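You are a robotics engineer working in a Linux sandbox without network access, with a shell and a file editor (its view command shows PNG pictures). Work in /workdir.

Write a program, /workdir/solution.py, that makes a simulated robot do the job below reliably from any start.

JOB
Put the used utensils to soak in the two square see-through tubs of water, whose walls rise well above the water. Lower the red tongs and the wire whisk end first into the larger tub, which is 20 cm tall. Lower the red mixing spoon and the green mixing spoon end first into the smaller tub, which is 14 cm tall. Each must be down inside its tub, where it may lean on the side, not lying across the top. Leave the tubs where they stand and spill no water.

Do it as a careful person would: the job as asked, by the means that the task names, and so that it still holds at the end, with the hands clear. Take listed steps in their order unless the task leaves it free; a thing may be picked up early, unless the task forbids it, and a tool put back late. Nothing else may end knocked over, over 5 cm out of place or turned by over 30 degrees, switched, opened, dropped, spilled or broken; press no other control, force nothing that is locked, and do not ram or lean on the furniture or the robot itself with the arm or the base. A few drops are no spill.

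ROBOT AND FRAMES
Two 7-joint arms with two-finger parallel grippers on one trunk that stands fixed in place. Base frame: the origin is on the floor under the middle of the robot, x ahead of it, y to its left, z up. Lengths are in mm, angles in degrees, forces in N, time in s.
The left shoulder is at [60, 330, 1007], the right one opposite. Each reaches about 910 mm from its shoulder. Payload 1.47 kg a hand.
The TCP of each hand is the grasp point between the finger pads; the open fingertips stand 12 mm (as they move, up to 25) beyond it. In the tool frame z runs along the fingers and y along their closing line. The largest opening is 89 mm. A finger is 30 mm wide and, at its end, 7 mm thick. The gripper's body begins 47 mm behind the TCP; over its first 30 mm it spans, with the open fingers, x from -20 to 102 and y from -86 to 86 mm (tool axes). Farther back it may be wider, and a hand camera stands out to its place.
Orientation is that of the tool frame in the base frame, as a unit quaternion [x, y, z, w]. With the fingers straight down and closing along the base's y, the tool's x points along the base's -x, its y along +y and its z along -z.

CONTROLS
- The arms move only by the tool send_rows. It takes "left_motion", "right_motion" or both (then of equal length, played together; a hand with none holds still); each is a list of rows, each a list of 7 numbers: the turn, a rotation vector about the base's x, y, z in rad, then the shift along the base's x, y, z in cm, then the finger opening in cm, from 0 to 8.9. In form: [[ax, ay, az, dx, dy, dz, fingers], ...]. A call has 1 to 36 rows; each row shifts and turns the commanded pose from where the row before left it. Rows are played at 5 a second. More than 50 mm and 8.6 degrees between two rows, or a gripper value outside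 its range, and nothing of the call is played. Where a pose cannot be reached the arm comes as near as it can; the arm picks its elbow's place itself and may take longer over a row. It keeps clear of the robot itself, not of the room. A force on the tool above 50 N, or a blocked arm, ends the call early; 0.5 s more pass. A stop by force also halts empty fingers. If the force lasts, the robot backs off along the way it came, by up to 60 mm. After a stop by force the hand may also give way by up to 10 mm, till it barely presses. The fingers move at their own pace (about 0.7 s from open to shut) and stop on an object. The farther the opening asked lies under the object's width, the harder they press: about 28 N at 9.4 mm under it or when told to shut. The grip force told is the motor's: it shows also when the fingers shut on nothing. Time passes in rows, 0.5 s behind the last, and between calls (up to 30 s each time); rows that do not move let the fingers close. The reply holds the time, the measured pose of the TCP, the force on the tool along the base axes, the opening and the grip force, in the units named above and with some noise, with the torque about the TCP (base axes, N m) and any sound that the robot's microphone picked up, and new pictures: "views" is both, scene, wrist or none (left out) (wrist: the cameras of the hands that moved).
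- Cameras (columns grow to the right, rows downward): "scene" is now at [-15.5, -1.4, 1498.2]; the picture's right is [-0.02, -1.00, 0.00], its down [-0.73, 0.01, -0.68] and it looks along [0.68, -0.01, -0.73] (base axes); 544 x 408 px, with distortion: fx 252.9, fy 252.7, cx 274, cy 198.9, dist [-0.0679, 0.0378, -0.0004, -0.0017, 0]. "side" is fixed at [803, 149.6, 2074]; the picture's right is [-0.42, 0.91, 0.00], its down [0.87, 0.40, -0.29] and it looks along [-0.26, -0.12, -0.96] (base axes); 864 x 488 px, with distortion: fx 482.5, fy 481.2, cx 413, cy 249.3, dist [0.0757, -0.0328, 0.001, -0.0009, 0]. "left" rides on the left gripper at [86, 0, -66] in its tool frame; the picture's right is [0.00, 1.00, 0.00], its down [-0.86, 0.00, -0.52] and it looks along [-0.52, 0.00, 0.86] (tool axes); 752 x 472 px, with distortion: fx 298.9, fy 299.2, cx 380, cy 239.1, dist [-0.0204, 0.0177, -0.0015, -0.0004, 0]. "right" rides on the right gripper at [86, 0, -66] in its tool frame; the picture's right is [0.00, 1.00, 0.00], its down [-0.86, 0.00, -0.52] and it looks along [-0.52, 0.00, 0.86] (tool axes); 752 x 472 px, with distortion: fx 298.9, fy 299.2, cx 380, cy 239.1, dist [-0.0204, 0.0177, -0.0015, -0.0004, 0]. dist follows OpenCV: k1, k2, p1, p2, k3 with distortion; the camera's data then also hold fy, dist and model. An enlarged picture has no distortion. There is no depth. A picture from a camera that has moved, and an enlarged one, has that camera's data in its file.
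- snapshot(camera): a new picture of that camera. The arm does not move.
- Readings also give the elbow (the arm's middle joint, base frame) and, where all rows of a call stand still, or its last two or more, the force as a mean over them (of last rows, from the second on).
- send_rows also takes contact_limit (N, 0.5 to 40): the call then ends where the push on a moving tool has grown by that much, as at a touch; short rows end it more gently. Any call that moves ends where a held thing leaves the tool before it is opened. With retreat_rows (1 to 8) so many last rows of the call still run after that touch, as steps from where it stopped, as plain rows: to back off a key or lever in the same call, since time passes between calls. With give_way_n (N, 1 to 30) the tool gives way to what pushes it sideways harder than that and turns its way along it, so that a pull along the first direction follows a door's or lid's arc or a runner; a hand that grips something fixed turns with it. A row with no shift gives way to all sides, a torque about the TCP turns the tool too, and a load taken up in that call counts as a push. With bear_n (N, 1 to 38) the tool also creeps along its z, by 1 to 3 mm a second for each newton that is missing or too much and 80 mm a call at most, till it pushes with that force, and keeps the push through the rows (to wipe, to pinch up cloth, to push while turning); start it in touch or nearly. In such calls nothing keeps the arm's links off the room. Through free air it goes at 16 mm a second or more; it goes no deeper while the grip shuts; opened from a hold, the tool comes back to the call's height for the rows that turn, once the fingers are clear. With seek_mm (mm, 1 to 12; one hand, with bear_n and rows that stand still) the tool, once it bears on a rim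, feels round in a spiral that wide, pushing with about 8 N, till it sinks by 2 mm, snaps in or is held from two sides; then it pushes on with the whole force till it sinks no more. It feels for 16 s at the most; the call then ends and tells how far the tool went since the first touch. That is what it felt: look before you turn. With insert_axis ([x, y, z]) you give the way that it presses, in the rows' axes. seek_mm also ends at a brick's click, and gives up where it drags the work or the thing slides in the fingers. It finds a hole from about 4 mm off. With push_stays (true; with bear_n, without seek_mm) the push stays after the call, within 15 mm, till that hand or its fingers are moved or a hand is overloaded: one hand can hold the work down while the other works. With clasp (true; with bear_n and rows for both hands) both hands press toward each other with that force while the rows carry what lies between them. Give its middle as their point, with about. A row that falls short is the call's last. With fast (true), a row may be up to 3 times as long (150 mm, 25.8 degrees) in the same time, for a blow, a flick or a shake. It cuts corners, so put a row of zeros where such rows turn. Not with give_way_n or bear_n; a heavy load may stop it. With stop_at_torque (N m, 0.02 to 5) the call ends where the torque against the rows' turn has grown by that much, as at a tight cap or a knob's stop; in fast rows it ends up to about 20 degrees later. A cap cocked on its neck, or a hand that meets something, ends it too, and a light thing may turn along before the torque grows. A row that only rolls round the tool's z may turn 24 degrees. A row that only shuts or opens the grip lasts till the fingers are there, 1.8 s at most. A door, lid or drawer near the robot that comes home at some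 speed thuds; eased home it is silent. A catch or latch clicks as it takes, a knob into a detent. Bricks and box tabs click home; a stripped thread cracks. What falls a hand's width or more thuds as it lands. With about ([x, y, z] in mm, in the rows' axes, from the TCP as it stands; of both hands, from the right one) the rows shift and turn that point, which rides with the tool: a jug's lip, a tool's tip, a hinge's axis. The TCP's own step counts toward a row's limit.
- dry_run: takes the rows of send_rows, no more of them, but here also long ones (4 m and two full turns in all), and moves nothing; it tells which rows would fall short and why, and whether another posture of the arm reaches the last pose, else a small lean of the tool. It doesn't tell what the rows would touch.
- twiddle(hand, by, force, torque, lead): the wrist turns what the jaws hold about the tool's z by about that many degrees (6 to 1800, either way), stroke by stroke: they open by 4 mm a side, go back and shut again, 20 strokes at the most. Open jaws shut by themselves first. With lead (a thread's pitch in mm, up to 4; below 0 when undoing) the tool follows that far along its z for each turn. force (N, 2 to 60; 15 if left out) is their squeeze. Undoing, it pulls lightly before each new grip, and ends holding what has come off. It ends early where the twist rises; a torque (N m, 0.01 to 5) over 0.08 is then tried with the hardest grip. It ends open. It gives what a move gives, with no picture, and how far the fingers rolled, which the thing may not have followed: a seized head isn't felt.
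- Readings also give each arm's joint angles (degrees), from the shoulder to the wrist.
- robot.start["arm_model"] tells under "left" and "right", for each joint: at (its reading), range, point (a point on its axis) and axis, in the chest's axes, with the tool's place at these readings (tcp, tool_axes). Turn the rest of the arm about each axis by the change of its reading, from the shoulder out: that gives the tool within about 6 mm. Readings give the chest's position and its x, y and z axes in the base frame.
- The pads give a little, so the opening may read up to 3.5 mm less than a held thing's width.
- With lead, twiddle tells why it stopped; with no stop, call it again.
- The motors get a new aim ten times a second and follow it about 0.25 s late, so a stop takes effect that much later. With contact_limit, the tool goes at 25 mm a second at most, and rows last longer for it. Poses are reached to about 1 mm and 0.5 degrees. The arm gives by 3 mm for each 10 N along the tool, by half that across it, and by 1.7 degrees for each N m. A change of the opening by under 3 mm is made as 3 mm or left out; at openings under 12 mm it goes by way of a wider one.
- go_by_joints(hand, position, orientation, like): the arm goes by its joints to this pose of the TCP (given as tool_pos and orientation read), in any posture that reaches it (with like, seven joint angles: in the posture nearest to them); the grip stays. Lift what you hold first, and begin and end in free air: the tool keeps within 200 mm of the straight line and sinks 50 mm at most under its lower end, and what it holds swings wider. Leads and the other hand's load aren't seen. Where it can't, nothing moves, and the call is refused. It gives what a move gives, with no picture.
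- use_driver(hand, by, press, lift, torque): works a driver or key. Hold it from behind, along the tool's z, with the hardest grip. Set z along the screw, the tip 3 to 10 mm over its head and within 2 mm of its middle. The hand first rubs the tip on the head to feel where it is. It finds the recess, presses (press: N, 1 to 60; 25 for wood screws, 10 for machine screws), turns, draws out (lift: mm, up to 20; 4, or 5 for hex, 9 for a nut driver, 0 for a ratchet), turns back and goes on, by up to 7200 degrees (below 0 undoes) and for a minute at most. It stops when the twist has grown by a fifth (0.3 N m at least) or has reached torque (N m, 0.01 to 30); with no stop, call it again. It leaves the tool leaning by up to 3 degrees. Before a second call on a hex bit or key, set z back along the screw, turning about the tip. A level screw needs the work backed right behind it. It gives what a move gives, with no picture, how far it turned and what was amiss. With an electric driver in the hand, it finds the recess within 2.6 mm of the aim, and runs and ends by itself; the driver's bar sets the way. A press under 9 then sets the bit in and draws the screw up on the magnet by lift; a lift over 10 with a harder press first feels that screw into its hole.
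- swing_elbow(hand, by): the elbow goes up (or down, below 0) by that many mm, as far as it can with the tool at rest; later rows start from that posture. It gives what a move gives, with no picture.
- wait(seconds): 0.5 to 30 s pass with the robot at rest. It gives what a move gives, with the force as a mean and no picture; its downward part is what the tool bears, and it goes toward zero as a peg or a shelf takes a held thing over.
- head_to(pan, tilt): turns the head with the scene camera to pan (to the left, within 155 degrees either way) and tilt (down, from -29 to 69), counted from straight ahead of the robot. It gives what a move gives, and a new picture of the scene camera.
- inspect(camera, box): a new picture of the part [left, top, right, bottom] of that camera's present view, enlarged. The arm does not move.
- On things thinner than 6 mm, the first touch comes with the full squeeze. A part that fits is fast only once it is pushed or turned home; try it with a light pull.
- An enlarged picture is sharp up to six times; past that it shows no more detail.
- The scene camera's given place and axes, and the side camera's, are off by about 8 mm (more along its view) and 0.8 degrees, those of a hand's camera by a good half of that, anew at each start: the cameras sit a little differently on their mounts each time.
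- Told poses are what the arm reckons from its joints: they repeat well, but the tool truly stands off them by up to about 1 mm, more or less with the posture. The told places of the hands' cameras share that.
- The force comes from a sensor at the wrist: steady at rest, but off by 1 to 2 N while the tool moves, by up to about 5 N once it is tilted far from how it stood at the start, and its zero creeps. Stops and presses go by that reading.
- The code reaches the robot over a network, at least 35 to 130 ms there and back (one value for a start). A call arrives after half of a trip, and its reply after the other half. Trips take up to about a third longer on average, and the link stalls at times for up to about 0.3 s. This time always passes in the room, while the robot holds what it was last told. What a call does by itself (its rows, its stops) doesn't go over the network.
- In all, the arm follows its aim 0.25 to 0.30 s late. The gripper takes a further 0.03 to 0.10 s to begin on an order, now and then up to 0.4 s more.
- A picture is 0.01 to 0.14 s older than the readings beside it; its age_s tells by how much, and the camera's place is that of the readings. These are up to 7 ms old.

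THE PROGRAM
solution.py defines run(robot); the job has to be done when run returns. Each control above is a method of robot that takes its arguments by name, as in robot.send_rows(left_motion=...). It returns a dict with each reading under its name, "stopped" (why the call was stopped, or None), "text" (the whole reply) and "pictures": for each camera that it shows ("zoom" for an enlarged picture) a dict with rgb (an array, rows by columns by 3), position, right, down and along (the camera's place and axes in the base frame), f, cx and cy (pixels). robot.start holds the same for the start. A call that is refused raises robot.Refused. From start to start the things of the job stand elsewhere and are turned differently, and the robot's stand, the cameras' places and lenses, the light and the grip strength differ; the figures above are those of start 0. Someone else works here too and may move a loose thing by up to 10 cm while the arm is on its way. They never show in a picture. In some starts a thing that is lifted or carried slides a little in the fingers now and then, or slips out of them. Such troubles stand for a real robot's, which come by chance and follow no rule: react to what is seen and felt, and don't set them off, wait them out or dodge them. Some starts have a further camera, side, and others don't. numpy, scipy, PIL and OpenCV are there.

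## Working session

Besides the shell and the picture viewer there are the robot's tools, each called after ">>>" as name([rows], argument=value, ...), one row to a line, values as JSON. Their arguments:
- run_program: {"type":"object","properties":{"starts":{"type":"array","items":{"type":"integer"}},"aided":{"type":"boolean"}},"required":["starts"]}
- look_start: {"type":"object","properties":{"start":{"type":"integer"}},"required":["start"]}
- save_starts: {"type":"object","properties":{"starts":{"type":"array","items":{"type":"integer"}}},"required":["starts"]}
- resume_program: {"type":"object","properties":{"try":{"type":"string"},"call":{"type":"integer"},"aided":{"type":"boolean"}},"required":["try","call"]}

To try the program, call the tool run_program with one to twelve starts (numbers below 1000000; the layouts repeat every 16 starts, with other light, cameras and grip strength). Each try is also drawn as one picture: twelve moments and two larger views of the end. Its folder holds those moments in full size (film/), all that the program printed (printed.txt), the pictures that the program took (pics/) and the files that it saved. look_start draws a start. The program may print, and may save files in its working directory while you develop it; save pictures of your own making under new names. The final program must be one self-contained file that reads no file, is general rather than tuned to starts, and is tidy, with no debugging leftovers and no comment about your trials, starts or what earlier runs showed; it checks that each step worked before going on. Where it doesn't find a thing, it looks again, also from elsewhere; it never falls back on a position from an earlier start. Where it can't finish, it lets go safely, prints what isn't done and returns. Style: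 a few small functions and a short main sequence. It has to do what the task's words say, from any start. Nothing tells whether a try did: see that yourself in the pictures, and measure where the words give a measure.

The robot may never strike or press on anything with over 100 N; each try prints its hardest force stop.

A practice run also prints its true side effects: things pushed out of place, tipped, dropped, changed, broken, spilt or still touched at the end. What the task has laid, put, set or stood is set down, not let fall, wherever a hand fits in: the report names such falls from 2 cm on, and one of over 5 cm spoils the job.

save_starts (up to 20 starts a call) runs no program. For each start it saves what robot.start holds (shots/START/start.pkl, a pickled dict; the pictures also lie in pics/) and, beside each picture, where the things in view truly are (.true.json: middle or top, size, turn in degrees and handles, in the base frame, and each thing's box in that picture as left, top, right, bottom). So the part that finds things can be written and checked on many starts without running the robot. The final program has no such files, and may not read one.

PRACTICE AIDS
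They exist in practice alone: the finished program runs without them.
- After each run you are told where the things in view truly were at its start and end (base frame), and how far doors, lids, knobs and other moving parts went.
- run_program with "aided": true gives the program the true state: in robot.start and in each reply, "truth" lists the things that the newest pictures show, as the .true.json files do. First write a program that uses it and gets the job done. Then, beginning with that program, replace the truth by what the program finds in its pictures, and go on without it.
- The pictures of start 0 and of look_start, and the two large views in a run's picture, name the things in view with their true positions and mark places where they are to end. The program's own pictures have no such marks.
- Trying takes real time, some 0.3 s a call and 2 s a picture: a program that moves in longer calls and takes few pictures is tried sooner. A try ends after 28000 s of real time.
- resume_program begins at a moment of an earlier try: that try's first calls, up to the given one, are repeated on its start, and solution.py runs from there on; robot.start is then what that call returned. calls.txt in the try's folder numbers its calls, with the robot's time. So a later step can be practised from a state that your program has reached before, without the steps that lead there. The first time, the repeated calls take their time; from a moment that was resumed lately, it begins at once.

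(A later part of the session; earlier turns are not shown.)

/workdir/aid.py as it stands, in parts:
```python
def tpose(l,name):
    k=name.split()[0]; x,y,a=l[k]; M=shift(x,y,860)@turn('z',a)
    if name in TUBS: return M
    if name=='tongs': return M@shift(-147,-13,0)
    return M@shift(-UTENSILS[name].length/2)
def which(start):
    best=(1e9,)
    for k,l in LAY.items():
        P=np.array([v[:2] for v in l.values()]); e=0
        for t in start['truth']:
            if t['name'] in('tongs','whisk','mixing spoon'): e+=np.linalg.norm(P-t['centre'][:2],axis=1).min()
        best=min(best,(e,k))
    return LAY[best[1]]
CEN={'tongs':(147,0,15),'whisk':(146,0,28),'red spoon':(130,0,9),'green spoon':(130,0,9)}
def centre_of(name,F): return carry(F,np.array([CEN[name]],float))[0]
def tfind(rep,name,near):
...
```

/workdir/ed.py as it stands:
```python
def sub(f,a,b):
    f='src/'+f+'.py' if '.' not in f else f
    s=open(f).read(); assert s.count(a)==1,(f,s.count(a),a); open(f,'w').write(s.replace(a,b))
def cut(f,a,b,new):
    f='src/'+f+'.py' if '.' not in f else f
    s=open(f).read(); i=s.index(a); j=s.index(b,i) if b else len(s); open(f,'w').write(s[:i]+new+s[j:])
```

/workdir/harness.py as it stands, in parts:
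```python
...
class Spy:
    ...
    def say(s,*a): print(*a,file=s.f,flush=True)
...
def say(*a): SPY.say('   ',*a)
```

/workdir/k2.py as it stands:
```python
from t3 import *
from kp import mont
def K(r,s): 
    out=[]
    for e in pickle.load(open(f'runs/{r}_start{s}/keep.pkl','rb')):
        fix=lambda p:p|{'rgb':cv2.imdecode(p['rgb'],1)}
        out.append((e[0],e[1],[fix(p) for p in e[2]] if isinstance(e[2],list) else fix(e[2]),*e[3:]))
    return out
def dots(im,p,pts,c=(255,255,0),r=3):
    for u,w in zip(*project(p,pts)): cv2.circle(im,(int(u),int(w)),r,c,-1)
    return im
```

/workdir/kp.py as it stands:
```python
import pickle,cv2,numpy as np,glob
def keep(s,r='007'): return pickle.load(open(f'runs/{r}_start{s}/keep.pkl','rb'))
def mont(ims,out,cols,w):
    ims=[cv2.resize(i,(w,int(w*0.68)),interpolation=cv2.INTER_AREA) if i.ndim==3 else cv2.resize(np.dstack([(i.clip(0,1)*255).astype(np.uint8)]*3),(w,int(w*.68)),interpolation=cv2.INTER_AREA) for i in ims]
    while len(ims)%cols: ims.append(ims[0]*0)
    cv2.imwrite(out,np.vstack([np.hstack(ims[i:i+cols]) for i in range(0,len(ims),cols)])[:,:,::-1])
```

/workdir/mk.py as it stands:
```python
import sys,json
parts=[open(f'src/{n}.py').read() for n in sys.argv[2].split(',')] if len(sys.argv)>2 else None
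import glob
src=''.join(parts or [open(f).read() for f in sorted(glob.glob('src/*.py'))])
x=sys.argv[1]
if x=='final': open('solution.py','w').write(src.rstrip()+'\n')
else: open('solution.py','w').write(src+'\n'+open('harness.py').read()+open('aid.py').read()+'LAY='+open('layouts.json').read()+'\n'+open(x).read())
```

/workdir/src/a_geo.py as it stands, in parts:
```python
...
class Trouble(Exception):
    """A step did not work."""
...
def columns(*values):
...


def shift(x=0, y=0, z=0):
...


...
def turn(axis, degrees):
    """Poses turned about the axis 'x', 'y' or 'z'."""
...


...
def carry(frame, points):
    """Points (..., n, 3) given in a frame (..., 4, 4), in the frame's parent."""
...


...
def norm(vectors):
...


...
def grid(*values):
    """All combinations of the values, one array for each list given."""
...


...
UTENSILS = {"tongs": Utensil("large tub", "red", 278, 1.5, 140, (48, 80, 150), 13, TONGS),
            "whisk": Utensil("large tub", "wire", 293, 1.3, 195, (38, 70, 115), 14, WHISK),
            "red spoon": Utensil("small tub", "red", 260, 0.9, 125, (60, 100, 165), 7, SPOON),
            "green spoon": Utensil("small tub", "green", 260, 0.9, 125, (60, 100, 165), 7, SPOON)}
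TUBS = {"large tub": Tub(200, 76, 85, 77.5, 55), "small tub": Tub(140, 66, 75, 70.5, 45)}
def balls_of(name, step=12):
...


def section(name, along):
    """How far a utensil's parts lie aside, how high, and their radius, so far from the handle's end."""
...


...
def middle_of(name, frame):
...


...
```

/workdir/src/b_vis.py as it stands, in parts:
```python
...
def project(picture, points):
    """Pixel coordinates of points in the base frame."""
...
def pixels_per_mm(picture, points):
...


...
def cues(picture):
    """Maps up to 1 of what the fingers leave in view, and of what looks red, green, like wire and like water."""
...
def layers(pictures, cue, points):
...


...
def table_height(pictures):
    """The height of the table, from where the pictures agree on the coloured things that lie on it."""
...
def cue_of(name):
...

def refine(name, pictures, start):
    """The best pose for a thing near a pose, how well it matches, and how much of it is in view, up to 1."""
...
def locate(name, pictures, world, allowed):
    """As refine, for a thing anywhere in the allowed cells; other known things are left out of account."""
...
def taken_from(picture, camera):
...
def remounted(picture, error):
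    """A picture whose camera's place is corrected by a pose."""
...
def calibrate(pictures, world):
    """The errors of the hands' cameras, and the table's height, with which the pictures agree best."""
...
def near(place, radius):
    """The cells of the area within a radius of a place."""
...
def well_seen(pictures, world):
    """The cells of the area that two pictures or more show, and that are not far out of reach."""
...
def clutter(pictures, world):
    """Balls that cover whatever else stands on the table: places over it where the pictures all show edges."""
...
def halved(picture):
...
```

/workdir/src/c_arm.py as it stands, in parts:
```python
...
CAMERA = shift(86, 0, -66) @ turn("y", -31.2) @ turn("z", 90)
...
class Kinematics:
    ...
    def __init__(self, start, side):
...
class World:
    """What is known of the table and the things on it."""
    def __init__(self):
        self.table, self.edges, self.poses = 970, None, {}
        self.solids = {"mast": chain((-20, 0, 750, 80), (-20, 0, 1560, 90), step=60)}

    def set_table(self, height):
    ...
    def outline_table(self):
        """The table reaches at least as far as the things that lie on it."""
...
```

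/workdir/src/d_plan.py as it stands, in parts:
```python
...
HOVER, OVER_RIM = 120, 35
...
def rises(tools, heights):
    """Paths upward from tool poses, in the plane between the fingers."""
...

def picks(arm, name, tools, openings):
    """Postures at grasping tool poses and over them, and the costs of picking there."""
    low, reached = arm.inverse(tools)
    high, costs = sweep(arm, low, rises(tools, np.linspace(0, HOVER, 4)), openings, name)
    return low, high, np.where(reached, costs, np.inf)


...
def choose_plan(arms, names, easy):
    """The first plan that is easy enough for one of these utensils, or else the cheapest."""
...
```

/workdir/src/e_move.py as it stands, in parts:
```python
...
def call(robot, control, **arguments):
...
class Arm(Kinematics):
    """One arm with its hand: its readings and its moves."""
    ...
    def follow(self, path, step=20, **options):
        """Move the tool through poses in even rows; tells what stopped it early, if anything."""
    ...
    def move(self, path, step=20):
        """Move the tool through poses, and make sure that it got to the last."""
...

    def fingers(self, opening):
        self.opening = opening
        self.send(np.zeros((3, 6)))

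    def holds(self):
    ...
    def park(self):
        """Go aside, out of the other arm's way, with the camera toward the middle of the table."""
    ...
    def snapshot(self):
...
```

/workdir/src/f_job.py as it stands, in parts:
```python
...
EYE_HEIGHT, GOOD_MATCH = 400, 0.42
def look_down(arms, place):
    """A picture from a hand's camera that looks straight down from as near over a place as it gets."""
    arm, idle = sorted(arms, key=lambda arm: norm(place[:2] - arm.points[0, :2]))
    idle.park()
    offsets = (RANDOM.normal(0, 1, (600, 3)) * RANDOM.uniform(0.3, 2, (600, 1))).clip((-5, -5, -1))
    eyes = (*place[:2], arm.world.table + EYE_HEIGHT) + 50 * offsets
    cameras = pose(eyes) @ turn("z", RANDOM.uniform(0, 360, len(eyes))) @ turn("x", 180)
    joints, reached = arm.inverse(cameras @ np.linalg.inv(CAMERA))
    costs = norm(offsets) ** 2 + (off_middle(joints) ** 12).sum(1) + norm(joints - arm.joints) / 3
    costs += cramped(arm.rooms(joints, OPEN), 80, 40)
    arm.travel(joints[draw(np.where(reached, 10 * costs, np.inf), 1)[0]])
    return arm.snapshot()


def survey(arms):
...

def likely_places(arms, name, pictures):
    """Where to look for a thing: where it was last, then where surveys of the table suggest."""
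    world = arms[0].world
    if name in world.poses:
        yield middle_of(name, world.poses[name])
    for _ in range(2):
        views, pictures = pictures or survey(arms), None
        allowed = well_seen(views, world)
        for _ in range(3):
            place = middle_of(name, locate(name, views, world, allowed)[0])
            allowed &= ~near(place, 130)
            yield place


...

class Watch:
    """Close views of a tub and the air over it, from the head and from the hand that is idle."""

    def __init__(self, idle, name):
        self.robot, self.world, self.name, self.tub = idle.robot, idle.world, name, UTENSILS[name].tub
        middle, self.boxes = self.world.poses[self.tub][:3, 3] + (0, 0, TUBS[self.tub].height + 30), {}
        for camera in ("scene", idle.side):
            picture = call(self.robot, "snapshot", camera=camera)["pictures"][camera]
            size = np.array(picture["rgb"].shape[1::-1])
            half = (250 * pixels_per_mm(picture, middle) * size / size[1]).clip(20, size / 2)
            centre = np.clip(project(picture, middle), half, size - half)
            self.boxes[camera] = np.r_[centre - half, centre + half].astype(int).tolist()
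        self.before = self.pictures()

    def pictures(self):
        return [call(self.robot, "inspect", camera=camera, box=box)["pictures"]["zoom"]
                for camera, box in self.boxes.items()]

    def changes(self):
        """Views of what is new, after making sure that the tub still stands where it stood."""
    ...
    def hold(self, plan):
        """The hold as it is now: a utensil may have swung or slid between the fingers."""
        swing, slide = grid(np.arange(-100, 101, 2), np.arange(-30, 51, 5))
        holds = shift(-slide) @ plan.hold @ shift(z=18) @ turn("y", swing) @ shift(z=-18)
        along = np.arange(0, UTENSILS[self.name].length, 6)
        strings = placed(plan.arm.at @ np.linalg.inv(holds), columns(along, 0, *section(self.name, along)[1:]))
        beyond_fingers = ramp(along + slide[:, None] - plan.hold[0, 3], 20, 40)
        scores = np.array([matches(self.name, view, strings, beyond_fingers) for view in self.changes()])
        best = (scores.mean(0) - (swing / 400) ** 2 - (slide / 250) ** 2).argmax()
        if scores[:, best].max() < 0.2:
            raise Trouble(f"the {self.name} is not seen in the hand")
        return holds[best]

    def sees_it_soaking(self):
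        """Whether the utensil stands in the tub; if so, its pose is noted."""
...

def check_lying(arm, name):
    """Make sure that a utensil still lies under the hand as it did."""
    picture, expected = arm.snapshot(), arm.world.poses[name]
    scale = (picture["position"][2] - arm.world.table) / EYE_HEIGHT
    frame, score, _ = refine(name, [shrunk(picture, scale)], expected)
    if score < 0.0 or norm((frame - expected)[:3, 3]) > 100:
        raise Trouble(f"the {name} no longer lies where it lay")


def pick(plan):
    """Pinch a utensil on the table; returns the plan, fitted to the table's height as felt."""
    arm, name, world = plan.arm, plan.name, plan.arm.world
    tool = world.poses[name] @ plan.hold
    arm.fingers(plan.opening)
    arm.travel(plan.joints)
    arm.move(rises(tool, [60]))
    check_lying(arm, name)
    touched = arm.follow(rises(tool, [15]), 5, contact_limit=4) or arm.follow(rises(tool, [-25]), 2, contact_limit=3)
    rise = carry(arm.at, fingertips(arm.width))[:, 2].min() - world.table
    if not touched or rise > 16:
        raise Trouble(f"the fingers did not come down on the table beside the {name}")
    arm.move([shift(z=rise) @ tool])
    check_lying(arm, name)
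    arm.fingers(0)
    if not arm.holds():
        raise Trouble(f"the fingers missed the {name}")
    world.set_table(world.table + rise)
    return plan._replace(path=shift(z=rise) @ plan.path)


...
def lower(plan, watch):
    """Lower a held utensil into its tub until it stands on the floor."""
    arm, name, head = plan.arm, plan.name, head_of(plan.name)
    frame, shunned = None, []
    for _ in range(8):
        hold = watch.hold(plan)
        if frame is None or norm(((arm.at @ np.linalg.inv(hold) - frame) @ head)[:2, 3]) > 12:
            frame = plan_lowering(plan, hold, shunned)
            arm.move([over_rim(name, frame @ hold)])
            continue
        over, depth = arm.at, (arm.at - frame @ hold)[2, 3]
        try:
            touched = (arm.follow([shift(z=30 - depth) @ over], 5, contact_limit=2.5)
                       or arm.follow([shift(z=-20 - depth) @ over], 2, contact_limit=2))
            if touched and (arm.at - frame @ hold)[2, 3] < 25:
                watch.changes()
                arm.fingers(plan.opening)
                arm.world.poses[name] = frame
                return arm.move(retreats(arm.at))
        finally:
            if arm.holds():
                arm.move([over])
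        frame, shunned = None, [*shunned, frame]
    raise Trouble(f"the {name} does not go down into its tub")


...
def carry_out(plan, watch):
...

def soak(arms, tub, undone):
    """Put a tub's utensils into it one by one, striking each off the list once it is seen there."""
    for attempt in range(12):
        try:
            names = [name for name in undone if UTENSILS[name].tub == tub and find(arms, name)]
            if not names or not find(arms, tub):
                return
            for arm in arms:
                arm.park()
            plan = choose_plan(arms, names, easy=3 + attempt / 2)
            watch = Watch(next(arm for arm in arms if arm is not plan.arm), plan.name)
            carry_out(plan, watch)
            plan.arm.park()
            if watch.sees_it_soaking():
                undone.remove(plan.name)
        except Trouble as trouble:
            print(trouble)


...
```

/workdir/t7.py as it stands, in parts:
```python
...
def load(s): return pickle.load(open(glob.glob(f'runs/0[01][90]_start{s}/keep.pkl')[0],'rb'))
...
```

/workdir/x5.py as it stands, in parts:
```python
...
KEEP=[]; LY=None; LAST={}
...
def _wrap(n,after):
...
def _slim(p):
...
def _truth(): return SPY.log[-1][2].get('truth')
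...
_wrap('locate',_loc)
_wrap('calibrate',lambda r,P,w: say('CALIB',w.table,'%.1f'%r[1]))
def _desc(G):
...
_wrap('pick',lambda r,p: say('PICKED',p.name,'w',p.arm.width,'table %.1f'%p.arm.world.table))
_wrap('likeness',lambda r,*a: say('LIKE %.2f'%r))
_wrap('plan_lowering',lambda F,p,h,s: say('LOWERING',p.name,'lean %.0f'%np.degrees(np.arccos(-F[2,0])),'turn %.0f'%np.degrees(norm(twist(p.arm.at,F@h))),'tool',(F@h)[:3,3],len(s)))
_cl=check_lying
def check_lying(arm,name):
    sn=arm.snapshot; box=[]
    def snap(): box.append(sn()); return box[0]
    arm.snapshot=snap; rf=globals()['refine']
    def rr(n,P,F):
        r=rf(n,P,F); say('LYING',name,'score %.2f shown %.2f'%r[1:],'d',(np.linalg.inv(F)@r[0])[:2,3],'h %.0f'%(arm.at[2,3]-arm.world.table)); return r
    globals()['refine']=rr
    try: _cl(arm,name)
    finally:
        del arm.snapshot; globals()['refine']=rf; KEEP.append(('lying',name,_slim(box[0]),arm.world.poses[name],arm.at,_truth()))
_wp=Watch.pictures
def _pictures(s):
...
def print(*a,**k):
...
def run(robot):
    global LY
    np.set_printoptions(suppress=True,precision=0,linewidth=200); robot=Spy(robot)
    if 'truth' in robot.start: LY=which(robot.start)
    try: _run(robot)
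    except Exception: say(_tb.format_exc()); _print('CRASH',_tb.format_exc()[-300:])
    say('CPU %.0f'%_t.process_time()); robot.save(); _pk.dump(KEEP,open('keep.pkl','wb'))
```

```bash
cd /workdir && python3 - <<'E'
from ed import *
sub('f_job','''@ turn("x", 180)
''','''@ turn("x", 180) @ shift(y=50)
''')
cut('f_job','def likely_places','class Watch','''def likely_places(arms, name):
    """Where to look for a thing: where it was last, then where new surveys of the table suggest."""
    world = arms[0].world
    yield middle_of(name, world.poses[name])
    for _ in range(2):
        pictures = survey(arms)
        allowed = well_seen(pictures, world)
        for _ in range(3):
            place = middle_of(name, locate(name, pictures, world, allowed)[0])
            allowed &= ~near(place, 130)
            yield place


def find(arms, name):
    """Look for a thing on the table and note its pose; tells whether it was found."""
    world = arms[0].world
    rivals = [other for other in UTENSILS | TUBS if other != name and cue_of(other) == cue_of(name)]
    for place in likely_places(arms, name):
        for _ in range(3):
            picture = look_down(arms, place)
            frame, score, shown = locate(name, [picture], world, near(place, 130))
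            if score < max([GOOD_MATCH] + [refine(other, [picture], frame)[1] for other in rivals]):
                break
            place, last = middle_of(name, frame), place
            if shown > 0.85 and norm(place[:2] - last[:2]) < 80:
                world.poses[name] = frame
                return True
    print(f"the {name} is not to be seen on the table")
    return False


def get_bearings(arms):
    """Find the table, the errors of the hands' cameras, the things of the job and what else stands there."""
    world, pictures = arms[0].world, survey(arms)
    world.set_table(table_height(pictures))
    for name in ("green spoon", "red spoon", "tongs"):
        world.poses[name] = locate(name, pictures, world, well_seen(pictures, world))[0]
    errors, height = calibrate(pictures, world)
    world.set_table(height)
    for arm in arms:
        arm.camera_error = errors[arm.side]
    pictures = [remounted(picture, errors[picture["side"]]) for picture in pictures]
    allowed, waters = well_seen(pictures, world), []
    for name in TUBS:
        waters.append(locate("small tub", pictures, world, allowed)[0])
        allowed &= ~near(waters[-1][:3, 3], 130)
    waters.sort(key=lambda frame: np.subtract(*[refine(name, pictures, frame)[1] for name in TUBS]), reverse=True)
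    world.poses |= zip(TUBS, waters)
    if not all(find(arms, name) for name in TUBS):
        raise Trouble("both tubs have to be known to work among them")
    world.poses["whisk"] = locate("whisk", pictures, world, well_seen(pictures, world))[0]
    world.outline_table()
    world.solids["clutter"] = clutter(pictures, world)


''')
cut('f_job','    def __init__(self, idle','    def pictures','''    def __init__(self, idle, name, head_view):
        self.robot, self.world, self.name, self.tub = idle.robot, idle.world, name, UTENSILS[name].tub
        middle, self.boxes = self.world.poses[self.tub][:3, 3] + (0, 0, TUBS[self.tub].height + 30), {}
        hand_view = taken_from(self.robot.start["pictures"][idle.side], idle.at @ CAMERA)
        for camera, view in (("scene", head_view), (idle.side, hand_view)):
            size = np.array(view["rgb"].shape[1::-1])
            half = (250 * pixels_per_mm(view, middle) * size / size[1]).clip(20, size / 2)
            centre = np.clip(project(view, middle), half, size - half)
            self.boxes[camera] = np.r_[centre - half, centre + half].astype(int).tolist()
        self.before = self.pictures()

''')
sub('f_job','np.arange(-30, 51, 5)','np.arange(-80, 51, 5)')
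cut('f_job','def check_lying','def pick','''def sees_handle(arm, name):
    """Whether the end of a utensil's handle lies where it should, as far as the hand's camera can tell."""
    _, height, radius = section(name, 10)
    end = carry(arm.world.poses[name], columns(*grid(range(4, 26, 2), range(-6, 7, 2), [height + radius / 2])))
    picture = halved(arm.snapshot())
    seen, cue = (layers([picture], cue, end).mean() for cue in ("seen", cue_of(name)))
    return seen < 0.9 or cue > 0.2


''')
sub('f_job','''    arm.move(rises(tool, [60]))
    check_lying(arm, name)
''','''    arm.move(rises(tool, [70]))
''')
sub('f_job','''    check_lying(arm, name)
''','''    if not sees_handle(arm, name):
        raise Trouble(f"the {name} no longer lies where it lay")
''')
sub('f_job','''    frame, shunned = None, []
    for _ in range(8):
        hold = watch.hold(plan)
''','''    frame, shunned = shift(z=-TUBS[watch.tub].height - OVER_RIM) @ plan.path[-1], []
    for _ in range(8):
        if not arm.holds():
            raise Trouble(f"the {name} slipped out of the hand")
        hold = watch.hold(plan)
''')
sub('f_job',''' or norm(((arm.at @ np.linalg.inv(hold) - frame) @ head)[:2, 3]) > 12:''',''' or norm(((arm.at @ np.linalg.inv(hold) - frame) @ head)[:2, 3]) > 10:''')
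sub('f_job','''(arm.at - frame @ hold)[2, 3]
        try''','''((arm.at @ np.linalg.inv(hold) - frame) @ head)[2, 3]
        try''')
sub('f_job',"if touched and (arm.at - frame @ hold)[2, 3] < 25:","if touched and (over - arm.at)[2, 3] > depth - 25:")
cut('f_job','def soak(',None,'''def soak(arms, tub, head_view):
    """Put a tub's utensils into it one by one; returns those that were then seen in it."""
    names, done = [name for name in UTENSILS if UTENSILS[name].tub == tub], []
    for attempt in range(12):
        try:
            names = [name for name in names if name not in done and find(arms, name)]
            if not names or not find(arms, tub):
                break
            for arm in arms:
                arm.park()
            plan = choose_plan(arms, names, easy=3 + attempt / 2)
            watch = Watch(next(arm for arm in arms if arm is not plan.arm), plan.name, head_view)
            carry_out(plan, watch)
            plan.arm.park()
            if plan.to_tub and watch.sees_it_soaking():
                done.append(plan.name)
        except Trouble as trouble:
            print(trouble)
    return done


def run(robot):
    world, done = World(), []
    arms = [Arm(robot, side, world) for side in ("left", "right")]
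    try:
        head_view = call(robot, "head_to", pan=0, tilt=40)["pictures"]["scene"]
        get_bearings(arms)
        for tub in TUBS:
            done += soak(arms, tub, head_view)
    except Trouble as trouble:
        print(trouble)
    undone = [name for name in UTENSILS if name not in done]
    print("Not seen in their tubs: " + ", ".join(undone) if undone else "All four utensils are soaking.")
''')
cut('x5.py','_cl=check_lying','_wp=Watch','''_cl=sees_handle
def sees_handle(arm,name):
    sn=arm.snapshot; box=[]
    def snap(): box.append(sn()); return box[0]
    arm.snapshot=snap; r=_cl(arm,name); del arm.snapshot
    KEEP.append(('lying',name,_slim(box[0]),arm.world.poses[name],arm.at,_truth())); return r
''')
sub('x5.py',"_wrap('likeness',lambda r,*a: say('LIKE %.2f'%r))","_wrap('likeness',lambda r,*a: r<.6 and say('LIKE %.2f'%r))")
sub('x5.py',"    except Exception: say","    except Exception:\n        say")
sub('x5.py',"    say('CPU %.0f'%_t.process_time())","    say('CPU %.0f wall %.0f'%(_t.process_time(),_t.time()-t0))")
sub('x5.py',"    global LY\n","    global LY; t0=_t.time()\n")
E
cat > s.sh <<'E'
#!/bin/bash
# summary of a run: s.sh 012 [starts]
r=$1; shift; for d in $( [ $# = 0 ] && ls -d runs/${r}_start* || for s in "$@"; do echo runs/${r}_start$s; done ); do echo "== ${d#runs/} pics $(grep -cE '^#[0-9]+ (snapshot|inspect)' $d/dbg.txt)"; grep -v '^#' $d/dbg.txt | grep -vE 'LOCATE|PICKED' | cut -c5-75 | sed -E 's/ spoon//; s/(HOLD|LOWERING|SOAKING) [a-z]+ /\1 /; s/swing //; s/slide (-?[0-9])/\1/; s/LOWERING (.*) tool.*\]/LOW \1/; s/ w [0-9.]+//; s/\. +/ /g; s/\.\]/]/; s/SOAKING //; s/PLAN //; s/HOLD /H /;s/PRINT/!!/' | awk '{printf "%s | ", $0} /^True|^False/ {print ""}'; echo; done
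E
chmod +x s.sh; python3 mk.py x5.py && python3 -c "import solution"
```

```text
(no output)
```

>>> run_program(starts=[82,83,84,85], aided=true)

```text
start 82: the program ran to its end; ended at 676 s after 360 calls; force stops 0; side effects: none; picture: runs/012_start82/film.png
truly, at the start (base frame, mm): tongs middle [590.0, 319.0, 875.0], turned -174.0 degrees; whisk middle [654.0, 539.0, 888.0], turned -172.0 degrees; mixing spoon middle [564.0, -190.0, 869.0], turned 174.0 degrees; mixing spoon middle [538.0, -318.0, 869.0], turned -12.0 degrees; clear tub middle [429.0, 148.0, 960.0], turned 179.0 degrees
truly, at the end (base frame, mm): tongs middle [403.0, 97.0, 1000.0], turned 114.0 degrees; whisk middle [453.0, 170.0, 1009.0], turned 80.0 degrees; mixing spoon middle [670.0, 52.0, 951.0], turned -154.0 degrees; mixing spoon middle [665.0, 69.0, 959.0], turned -143.0 degrees
the left hand did not get there: stopped in row 7 (left hand): the held thing left the tool; the commanded pose is now the measured one
the whisk no longer lies where it lay
the right hand did not get there: stopped in row 6 (right hand): the held thing left the tool; the commanded pose is now the measured one
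the right hand did not get there: stopped in row 23 (right hand): the held thing left the tool; the commanded pose is now the measured one
the right hand did not get there: stopped in row 9 (right hand): the held thing left the tool; the commanded pose is now the measured one
All four utensils are soaking.

start 83: the program ran to its end; ended at 771 s after 361 calls; force stops 0; side effects: none; picture: runs/012_start83/film.png
truly, at the start (base frame, mm): tongs middle [811.0, 197.0, 875.0], turned 1.0 degrees; whisk middle [666.0, 436.0, 888.0], turned -74.0 degrees; mixing spoon middle [610.0, -290.0, 869.0], turned 0.0 degrees; mixing spoon middle [635.0, -425.0, 869.0], turned -150.0 degrees; clear tub middle [538.0, 62.0, 960.0], turned 79.0 degrees
truly, at the end (base frame, mm): tongs middle [496.0, 54.0, 1008.0], turned -49.0 degrees; whisk middle [573.0, 14.0, 1007.0], turned 114.0 degrees; mixing spoon middle [843.0, -205.0, 950.0], turned 15.0 degrees; mixing spoon middle [823.0, -188.0, 964.0], turned 32.0 degrees
the fingers missed the tongs
the red spoon does not go down into its tub
the red spoon does not go down into its tub
All four utensils are soaking.

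start 84: the program ran to its end; ended at 425 s after 199 calls; force stops 0; side effects: none; picture: runs/012_start84/film.png
truly, at the start (base frame, mm): tongs middle [610.0, 260.0, 875.0], turned 13.0 degrees; whisk middle [693.0, 517.0, 888.0], turned 13.0 degrees; mixing spoon middle [466.0, -191.0, 869.0], turned -111.0 degrees; mixing spoon middle [707.0, -387.0, 869.0], turned 29.0 degrees; clear tub middle [546.0, 90.0, 960.0], turned -104.0 degrees
truly, at the end (base frame, mm): tongs middle [573.0, 38.0, 995.0], turned 70.0 degrees; whisk middle [525.0, 110.0, 1009.0], turned 17.0 degrees; mixing spoon middle [699.0, -96.0, 956.0], turned -109.0 degrees; mixing spoon middle [654.0, -94.0, 963.0], turned -72.0 degrees
All four utensils are soaking.

start 85: the program ran to its end; ended at 480 s after 229 calls; force stops 0; side effects: none; picture: runs/012_start85/film.png
truly, at the start (base frame, mm): tongs middle [671.0, 261.0, 875.0], turned 177.0 degrees; whisk middle [607.0, 464.0, 888.0], turned -81.0 degrees; mixing spoon middle [508.0, -246.0, 868.0], turned 0.0 degrees; mixing spoon middle [728.0, -321.0, 869.0], turned 92.0 degrees; clear tub middle [582.0, -102.0, 930.0], turned 110.0 degrees
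truly, at the end (base frame, mm): tongs middle [710.0, 145.0, 1007.0], turned -120.0 degrees; whisk middle [670.0, 89.0, 997.0], turned 144.0 degrees; mixing spoon middle [559.0, -97.0, 951.0], turned -20.0 degrees; mixing spoon middle [606.0, -98.0, 955.0], turned 165.0 degrees
the tongs no longer lies where it lay
All four utensils are soaking.
```

```bash
cd /workdir && ./s.sh 012
```

```text
== 012_start82 pics 115
CALIB 865 862.0 | tongs left tub 1.7 s73 t10 r0 back | H -2 5 S [35 38] | True [53 8] | 
whisk left 1.8 s114 t-5 r0 back | whisk left tub 1.8 s55 t30 r0 back | !! the left hand did not get there: stopped in row 7 (left hand): th | False [-8 -4] | 
whisk left tub 2.5 s38 t0 r0 back | !! the whisk no longer lies where it lay | False [-13 4] | 
whisk left tub 2.0 s39 t15 r0 back | H -4 5 S [61 48] | LOW lean 11 turn 13 0 | H -4 5 S [49 40] | True [69 2] | 
red right tub 0.3 s80 t20 r0 back | !! the right hand did not get there: stopped in row 6 (right hand):  | False [-15 -15] | 
red right tub 0.2 s70 t10 r0 back | H -8 0 S [37 35] | LOW lean 15 turn 7 0 | H -8 0 S [37 35] | True [64 30] | 
green right tub 1.2 s80 t15 r0 back | !! the right hand did not get there: stopped in row 23 (right hand): | False [-15 -10] | 
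green right tub 0.4 s79 t25 r0 back | !! the right hand did not get there: stopped in row 9 (right hand):  | False [-15 1] | 
green right 0.7 s165 t-5 r0 back | green right tub 0.4 s69 t25 r0 back | H 0 -5 S [48 17] | True [49 30] | 
!! All four utensils are soaking. | CPU 136 wall 1458 | 
== 012_start83 pics 128
CALIB 856 847.6 | tongs left 1.9 s122 t15 r0 front | !! the fingers missed the tongs | tongs left 1.6 s151 t10 r0 front | tongs left tub 2.0 s50 t20 r0 front | H 0 5 S [-6 44] | LIKE 0.27 | True [22 45] | 
whisk left tub 2.3 s55 t20 r0 back | H -4 10 S [58 57] | LOW lean 11 turn 10 0 | H -4 10 S [56 61] | True [78 68] | 
red right tub 0.4 s69 t20 r0 front | H 2 25 S [41 36] | LOW lean 18 turn 9 0 | H 4 30 S [47 31] | H 4 30 S [47 31] | LOW lean 19 turn 8 1 | H 6 30 S [48 27] | H 4 25 S [48 26] | LOW lean 31 turn 16 2 | H 2 25 S [41 37] | H 2 25 S [41 37] | LOW lean 16 turn 18 3 | H 4 25 S [48 29] | !! the red does not go down into its tub | False [-15 -15] | 
red right tub 0.4 s70 t15 r0 front | H 6 30 S [42 19] | LOW lean 17 turn 14 0 | H 4 20 S [47 19] | H 4 20 S [47 19] | LOW lean 31 turn 26 1 | H 4 25 S [39 34] | H 4 25 S [39 35] | LOW lean 20 turn 22 2 | H 4 20 S [47 27] | H 4 20 S [47 27] | LOW lean 32 turn 31 3 | H 0 15 S [31 44] | LOW lean 20 turn 21 3 | !! the red does not go down into its tub | False [-15 -15] | 
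red right tub 0.5 s59 t20 r0 front | H 2 15 S [35 42] | True [55 19] | 
green right tub 1.4 s60 t10 r7 back | H -6 20 S [49 26] | LOW lean 25 turn 14 0 | H -8 20 S [50 21] | H -12 15 S [49 22] | LOW lean 14 turn 19 1 | H -12 15 S [52 31] | H -14 15 S [51 31] | LOW lean 10 turn 18 2 | H -14 20 S [49 23] | True [45 75] | 
!! All four utensils are soaking. | CPU 132 wall 1631 | 
== 012_start84 pics 63
CALIB 858 847.7 | tongs left 1.5 s135 t0 r-13 front | tongs left tub 1.2 s49 t30 r0 back | H -4 5 S [42 45] | LOW lean 11 turn 16 0 | H -4 5 S [41 45] | LIKE 0.49 | True [ 8 38] | 
whisk left tub 2.3 s39 t30 r0 front | H 2 -5 S [59 55] | LIKE 0.02 | True [63 8] | 
red right tub 0.3 s70 t15 r0 back | H -0 5 S [24 37] | True [32 11] | 
green right tub 0.4 s58 t25 r0 front | H -0 10 S [24 56] | True [27 32] | 
!! All four utensils are soaking. | CPU 87 wall 879 | 
== 012_start85 pics 74
CALIB 868 855.7 | whisk left tub 2.5 s47 t15 r0 back | H -6 -10 S [22 55] | LOW lean 9 turn 12 0 | H -6 -10 S [60 43] | LIKE 0.08 | True [13 54] | 
tongs left 1.8 s62 t-5 r13 back | tongs left tub 2.8 s49 t30 r0 back | !! the tongs no longer lies where it lay | False [-13 -12] | 
tongs left tub 1.2 s50 t20 r0 back | H -0 0 S [36 43] | H -0 0 S [36 43] | LOW lean 11 turn 16 1 | H -0 0 S [35 43] | True [14 15] | 
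red left tub 0.3 s58 t25 r0 back | H 0 0 S [38 53] | LIKE 0.36 | True [62 32] | 
green right tub 1.2 s68 t25 r-7 back | H 2 -5 S [41 30] | True [66 51] | 
!! All four utensils are soaking. | CPU 105 wall 989 | 
```

```bash
cd /workdir && cat > tl.py <<'E'
# truth of utensils relative to the tool while held, and jumps of things
from t3 import *
def LOG(r,s): return pickle.load(open(f'runs/{r}_start{s}/log.pkl','rb'))
if __name__=='__main__':
  for s in sys.argv[2:]:
    print('==',s); last={}
    for i,(n,k,r,p) in enumerate(LOG(sys.argv[1],s)):
        for t in r.get('truth',[]):
            if t['name'] in('tongs','whisk','clear tub'):
                key=t['name']+str(t['size'][2] if 'tub' in t['name'] else ''); c=np.array(t['centre'])
                if key in last and norm(c-last[key][1])>6 and c[2]<900+99*('tub' in key) and last[key][1][2]<900+99*('tub' in key): print(key,'#%d..%d'%(last[key][0],i+1),c-last[key][1],end=' | ')
                last[key]=(i+1,c)
    print()
E
python3 tl.py 012 82 83 84 85; for s in 82 83 85; do grep -E -B3 'no longer|missed' runs/012_start$s/dbg.txt | cut -c1-130; done; grep -A8 -m1 'HOLD tongs' runs/012_start85/dbg.txt | cut -c1-200; grep LOCATE runs/012_start8[34]/dbg.txt | grep -v ' 1 score.*err.*[0-9][0-9]' | cut -d: -f2 | sed 's/ *LOCATE //; s/score //; s/shown //' | awk 'NR<=12 || (NR>=31 && NR<=44)' | paste - - - -
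```

```text
== 82
tongs #41..42 [-2. 16.  0.] | whisk #75..76 [ -27. -123.    6.] | whisk #76..77 [-1.  1. -6.] | 
== 83
tongs #42..43 [-50.  83.   0.] | tongs #71..72 [ -4. -17.   0.] | tongs #72..73 [-42. -66.   6.] | tongs #73..74 [ 0. -1. -6.] | tongs #74..75 [ 6. 15.  0.] | tongs #96..97 [ -6. -15.   0.] | 
== 84
tongs #45..46 [  3. -16.   1.] | tongs #46..47 [18. -1.  5.] | tongs #48..49 [ 9. 10. -1.] | tongs #73..74 [ -8. -12.   0.] | 
== 85
tongs #83..84 [ 1. 13.  0.] | tongs #84..85 [-106.   21.    4.] | tongs #86..87 [ 26. -14.   0.] | tongs #104..105 [-60.  70.   0.] | tongs #133..134 [-19.  -4.   0.] | 
#120 send_rows left t=248.2 p=[683.8, 489.6, 883.4] F=[-0.1, -0.4, 0.8] T=[0.07, 0.03, 0.0] w=50.3/0.0 q=[-15, 39, 0, 76, 0, 65, -
#121 send_rows left t=248.9 p=[682.8, 487.5, 886.1] F=[-0.1, -0.2, -0.1] T=[0.04, -0.02, 0.0] w=50.3/0.0 q=[-14, 38, 0, 76, 0, 65,
#122 snapshot {'camera': 'left'}
    PRINT the whisk no longer lies where it lay
#46 send_rows left t=107.1 p=[781.4, 180.6, 888.5] F=[0.2, 0.3, -0.4] T=[-0.04, 0.03, -0.01] w=70.8/0.1 q=[14, 48, -2, 63, -3, 54,
#47 snapshot {'camera': 'left'}
#48 send_rows left t=109.1 p=[781.4, 180.6, 888.6] F=[0.0, 0.1, -0.5] T=[-0.01, -0.01, 0.0] w=0.0/19.2 q=[14, 48, -2, 63, -3, 54, 
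    PRINT the fingers missed the tongs
#106 send_rows left t=240.9 p=[622.1, 382.6, 886.6] F=[-0.5, 0.3, 1.3] T=[0.06, -0.04, 0.01] w=54.9/0.3 q=[-14, 38, 0, 78, 23, 85,
#107 send_rows left t=241.8 p=[621.8, 382.1, 890.2] F=[-0.4, 0.2, 0.6] T=[0.05, -0.07, 0.01] w=54.9/0.1 q=[-14, 38, -1, 78, 23, 85
#108 snapshot {'camera': 'left'}
    PRINT the tongs no longer lies where it lay
    HOLD tongs swing -0 slide 0 S [36. 43.] w 15.1
#139 send_rows left t=308.3 p=[700.9, 134.2, 1212.3] F=[-0.3, -0.1, -0.8] T=[0.14, 0.01, 0.05] w=15.1/27.6 q=[2, 3, 16, 106, 5, 9, 1] STOP stopped in row 27 (left hand): the force on the tool changed 
#140 send_rows left t=310.2 p=[699.9, 134.3, 1335.8] F=[0.3, -0.2, -0.7] T=[0.07, 0.09, 0.03] w=15.1/27.8 q=[2, 5, 15, 83, 1, 30, 5]
#141 inspect {'camera': 'scene', 'box': [142, 98, 332, 240]}
#142 inspect {'camera': 'right', 'box': [218, 74, 539, 274]}
    HOLD tongs swing -0 slide 0 S [36. 43.] w 15.1
    LOWERING tongs lean 11 turn 16 tool [ 695.  184. 1102.] 1
#143 send_rows left t=314.1 p=[694.7, 184.0, 1337.6] F=[-0.1, 0.0, -0.5] T=[0.02, 0.09, 0.0] w=15.1/27.8 q=[4, 1, 12, 86, -19, 32, 30]
#144 inspect {'camera': 'scene', 'box': [142, 98, 332, 240]}
green spoon 7 0.68 1.00 err -7 4 -0	red spoon 7 0.58 1.00 err -5 4 -0	tongs 7 0.40 1.00 err 0 1 -0	small tub 7 0.40 1.00 err 6 2 2
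small tub 7 0.23 1.00 err -323 288 15	large tub 1 0.75 1.00 err 1 -3 -0	small tub 1 0.76 1.00 err 2 2 0	whisk 7 0.65 1.00 err 0 -1 -0
tongs 1 0.62 1.00 err 0 -2 -0	whisk 1 0.89 1.00 err 1 -1 -1	large tub 1 0.71 1.00 err 1 -2 0	whisk 1 0.84 1.00 err 1 -2 -0
tongs 7 0.37 1.00 err -0 -0 -0	small tub 7 0.46 1.00 err 3 6 -2	small tub 7 0.31 1.00 err -133 246 -33	large tub 1 0.69 1.00 err 2 -3 0
small tub 1 0.81 1.00 err -0 4 0	whisk 7 0.57 1.00 err 5 3 -0	tongs 1 0.62 1.00 err 1 -2 -0	whisk 1 0.87 1.00 err 5 1 -1
large tub 1 0.67 1.00 err 2 -1 1	whisk 1 0.89 1.00 err 2 3 -0	large tub 1 0.78 1.00 err 3 1 1	whisk 1 0.81 0.97 err 5 3 -0
large tub 1 0.68 1.00 err 3 -1 0	red spoon 1 0.81 1.00 err -0 -1 0		
```

```bash
cd /workdir && cat > t17.py <<'E'
from k2 import *
from tl import LOG
ims=[]
for s,want in((82,(3,)),(83,(0,))):
  L=[e for e in K('012',s) if e[0]=='lying']
  for i in want:
    _,name,p,F,at,tr=L[i]; ims+=[dots(p['rgb'].copy(),p,carry(F,balls_of(name)[:,:3])),cues(halved(p))[cue_of(name)]]
mont(ims,'my/a.png',4,380)
for s in (82,83,84,85):
    o=[];z0=None
    for i,(n,k,r,p) in enumerate(LOG('012',s)):
        if n=='send_rows' and k.get('contact_limit') in(2.5,2):
            h='left' if 'left_motion' in k else 'right'; z=r[h+'_tool_pos'][2]
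            if k['contact_limit']==2.5 and r['stopped']: o.append('#%d early z%.0f F%.1f'%(i+1,z,r[h+'_force'][2]))
            elif k['contact_limit']==2.5: z0=z-30
            else: o.append('%+.0f%s F%.1f'%(z-z0,'' if r['stopped'] else ' free',r[h+'_force'][2]))
    print(s,*o,sep=' | ')
print(LOG('012',85)[138][2]['stopped'])
E
python3 t17.py
```

```text
82 | -2 F1.8 | -4 F1.8 | -8 F1.6 | +1 F0.4
83 | -7 F-2.0 | -5 F-2.2 | -20 free F-0.4 | -18 free F-1.1 | -20 free F-0.3 | -19 free F-0.9 | -20 free F-0.7 | -20 free F-0.2 | -19 free F-0.2 | -12 F-0.3 | #336 early z1118 F-1.4 | #343 early z1114 F0.9 | -1 F-0.6
84 | -4 F2.2 | +1 F2.8 | -8 F-0.5 | -9 F-0.5
85 | -4 F0.9 | #139 early z1212 F-0.8 | -3 F1.1 | -7 F1.5 | +7 F0.8
stopped in row 27 (left hand): the force on the tool changed by as much as was asked; the commanded pose now lies on the row's line, as far along as the tool got
```

View /workdir/my/a.png

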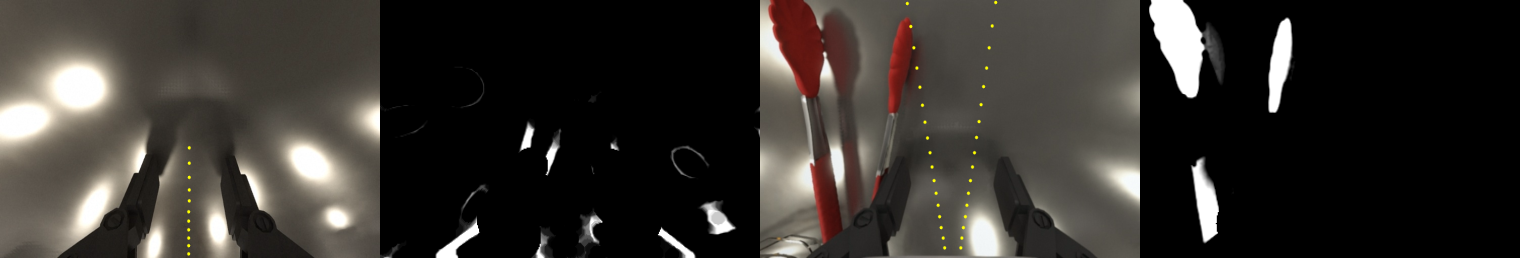

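```bash
cd /workdir && python3 - <<'E'
from ed import *
cut('f_job','    allowed, waters =','    if not all(find','''    allowed = well_seen(pictures, world)
    for name in sorted(TUBS, key=lambda name: -locate(name, pictures, world, allowed)[1]):
        world.poses[name] = locate(name, pictures, world, allowed)[0]
        allowed &= ~near(world.poses[name][:3, 3], 130)
''')
sub('f_job','''    world.poses["whisk"] = locate("whisk", pictures, world, well_seen(pictures, world))[0]''','''    world.poses["whisk"] = locate("whisk", pictures, world, allowed)[0]''')
sub('f_job','allowed &= ~near(world.poses[name][:3, 3], 130)','allowed &= ~near(world.poses[name][:3, 3], 100)')
sub('c_arm','''self.table, self.edges, self.poses = 970, None, {}''','''self.table, self.table_doubt, self.edges, self.poses = 970, 30, None, {}''')
sub('f_job','''    touched = arm.follow(rises(tool, [15]), 5, contact_limit=4) or arm.follow(rises(tool, [-25]), 2, contact_limit=3)
''','''    touched = arm.touch(rises(tool, (world.table_doubt + 5, -world.table_doubt - 5)), 3)
''')
sub('f_job','rise > 16','rise > world.table_doubt')
sub('f_job','''    world.set_table(world.table + rise)
''','''    world.set_table(world.table + rise)
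    world.table_doubt = 7
''')
sub('e_move','''    def fingers(self''','''    def touch(self, poses, force):
        """Go to a first pose, and slowly on to a second, until the tool meets this force; tells whether it did."""
        return bool(self.follow(poses[:1], 5, contact_limit=force + 0.5) or self.follow(poses[1:], 2, contact_limit=force))

    def fingers(self''')
cut('f_job','            touched = (arm.follow','                watch.changes()','''            if arm.touch(shift(z=np.array([30, -25]) - depth) @ over, 2) and (over - arm.at)[2, 3] > depth - 25:
''')
sub('f_job','''        return holds[best]''','''        return shift(slide[best].clip(-15, 15)) @ holds[best]''')
sub('f_job','''        """The hold as it is now: a utensil may have swung or slid between the fingers."""''','''        """The hold as it is now, after any swing or slide in the fingers; slides within the cameras' errors don't count."""''')
sub('f_job','''        print(f"the {name} is not to be seen''' if False else '''raise Trouble(f"the {name} no longer lies where it lay")''','''raise Trouble(f"the handle of the {name} is not where it was")''')
sub('x5.py',"_wrap('calibrate'","""_wrap('survey',lambda P,a: KEEP.append(('survey','',[_slim(p) for p in P])))
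_to=Arm.touch
def _touch(s,P,f):
    r=_to(s,P,f)
    if f==2: say('DOWN %+.0f'%(s.at[2,3]-P[0][2,3]+30),'' if r else 'free')
    return r
Arm.touch=_touch
_wrap('calibrate'""")
E
python3 mk.py x5.py && python3 -c "import solution"
```

```text
(no output)
```

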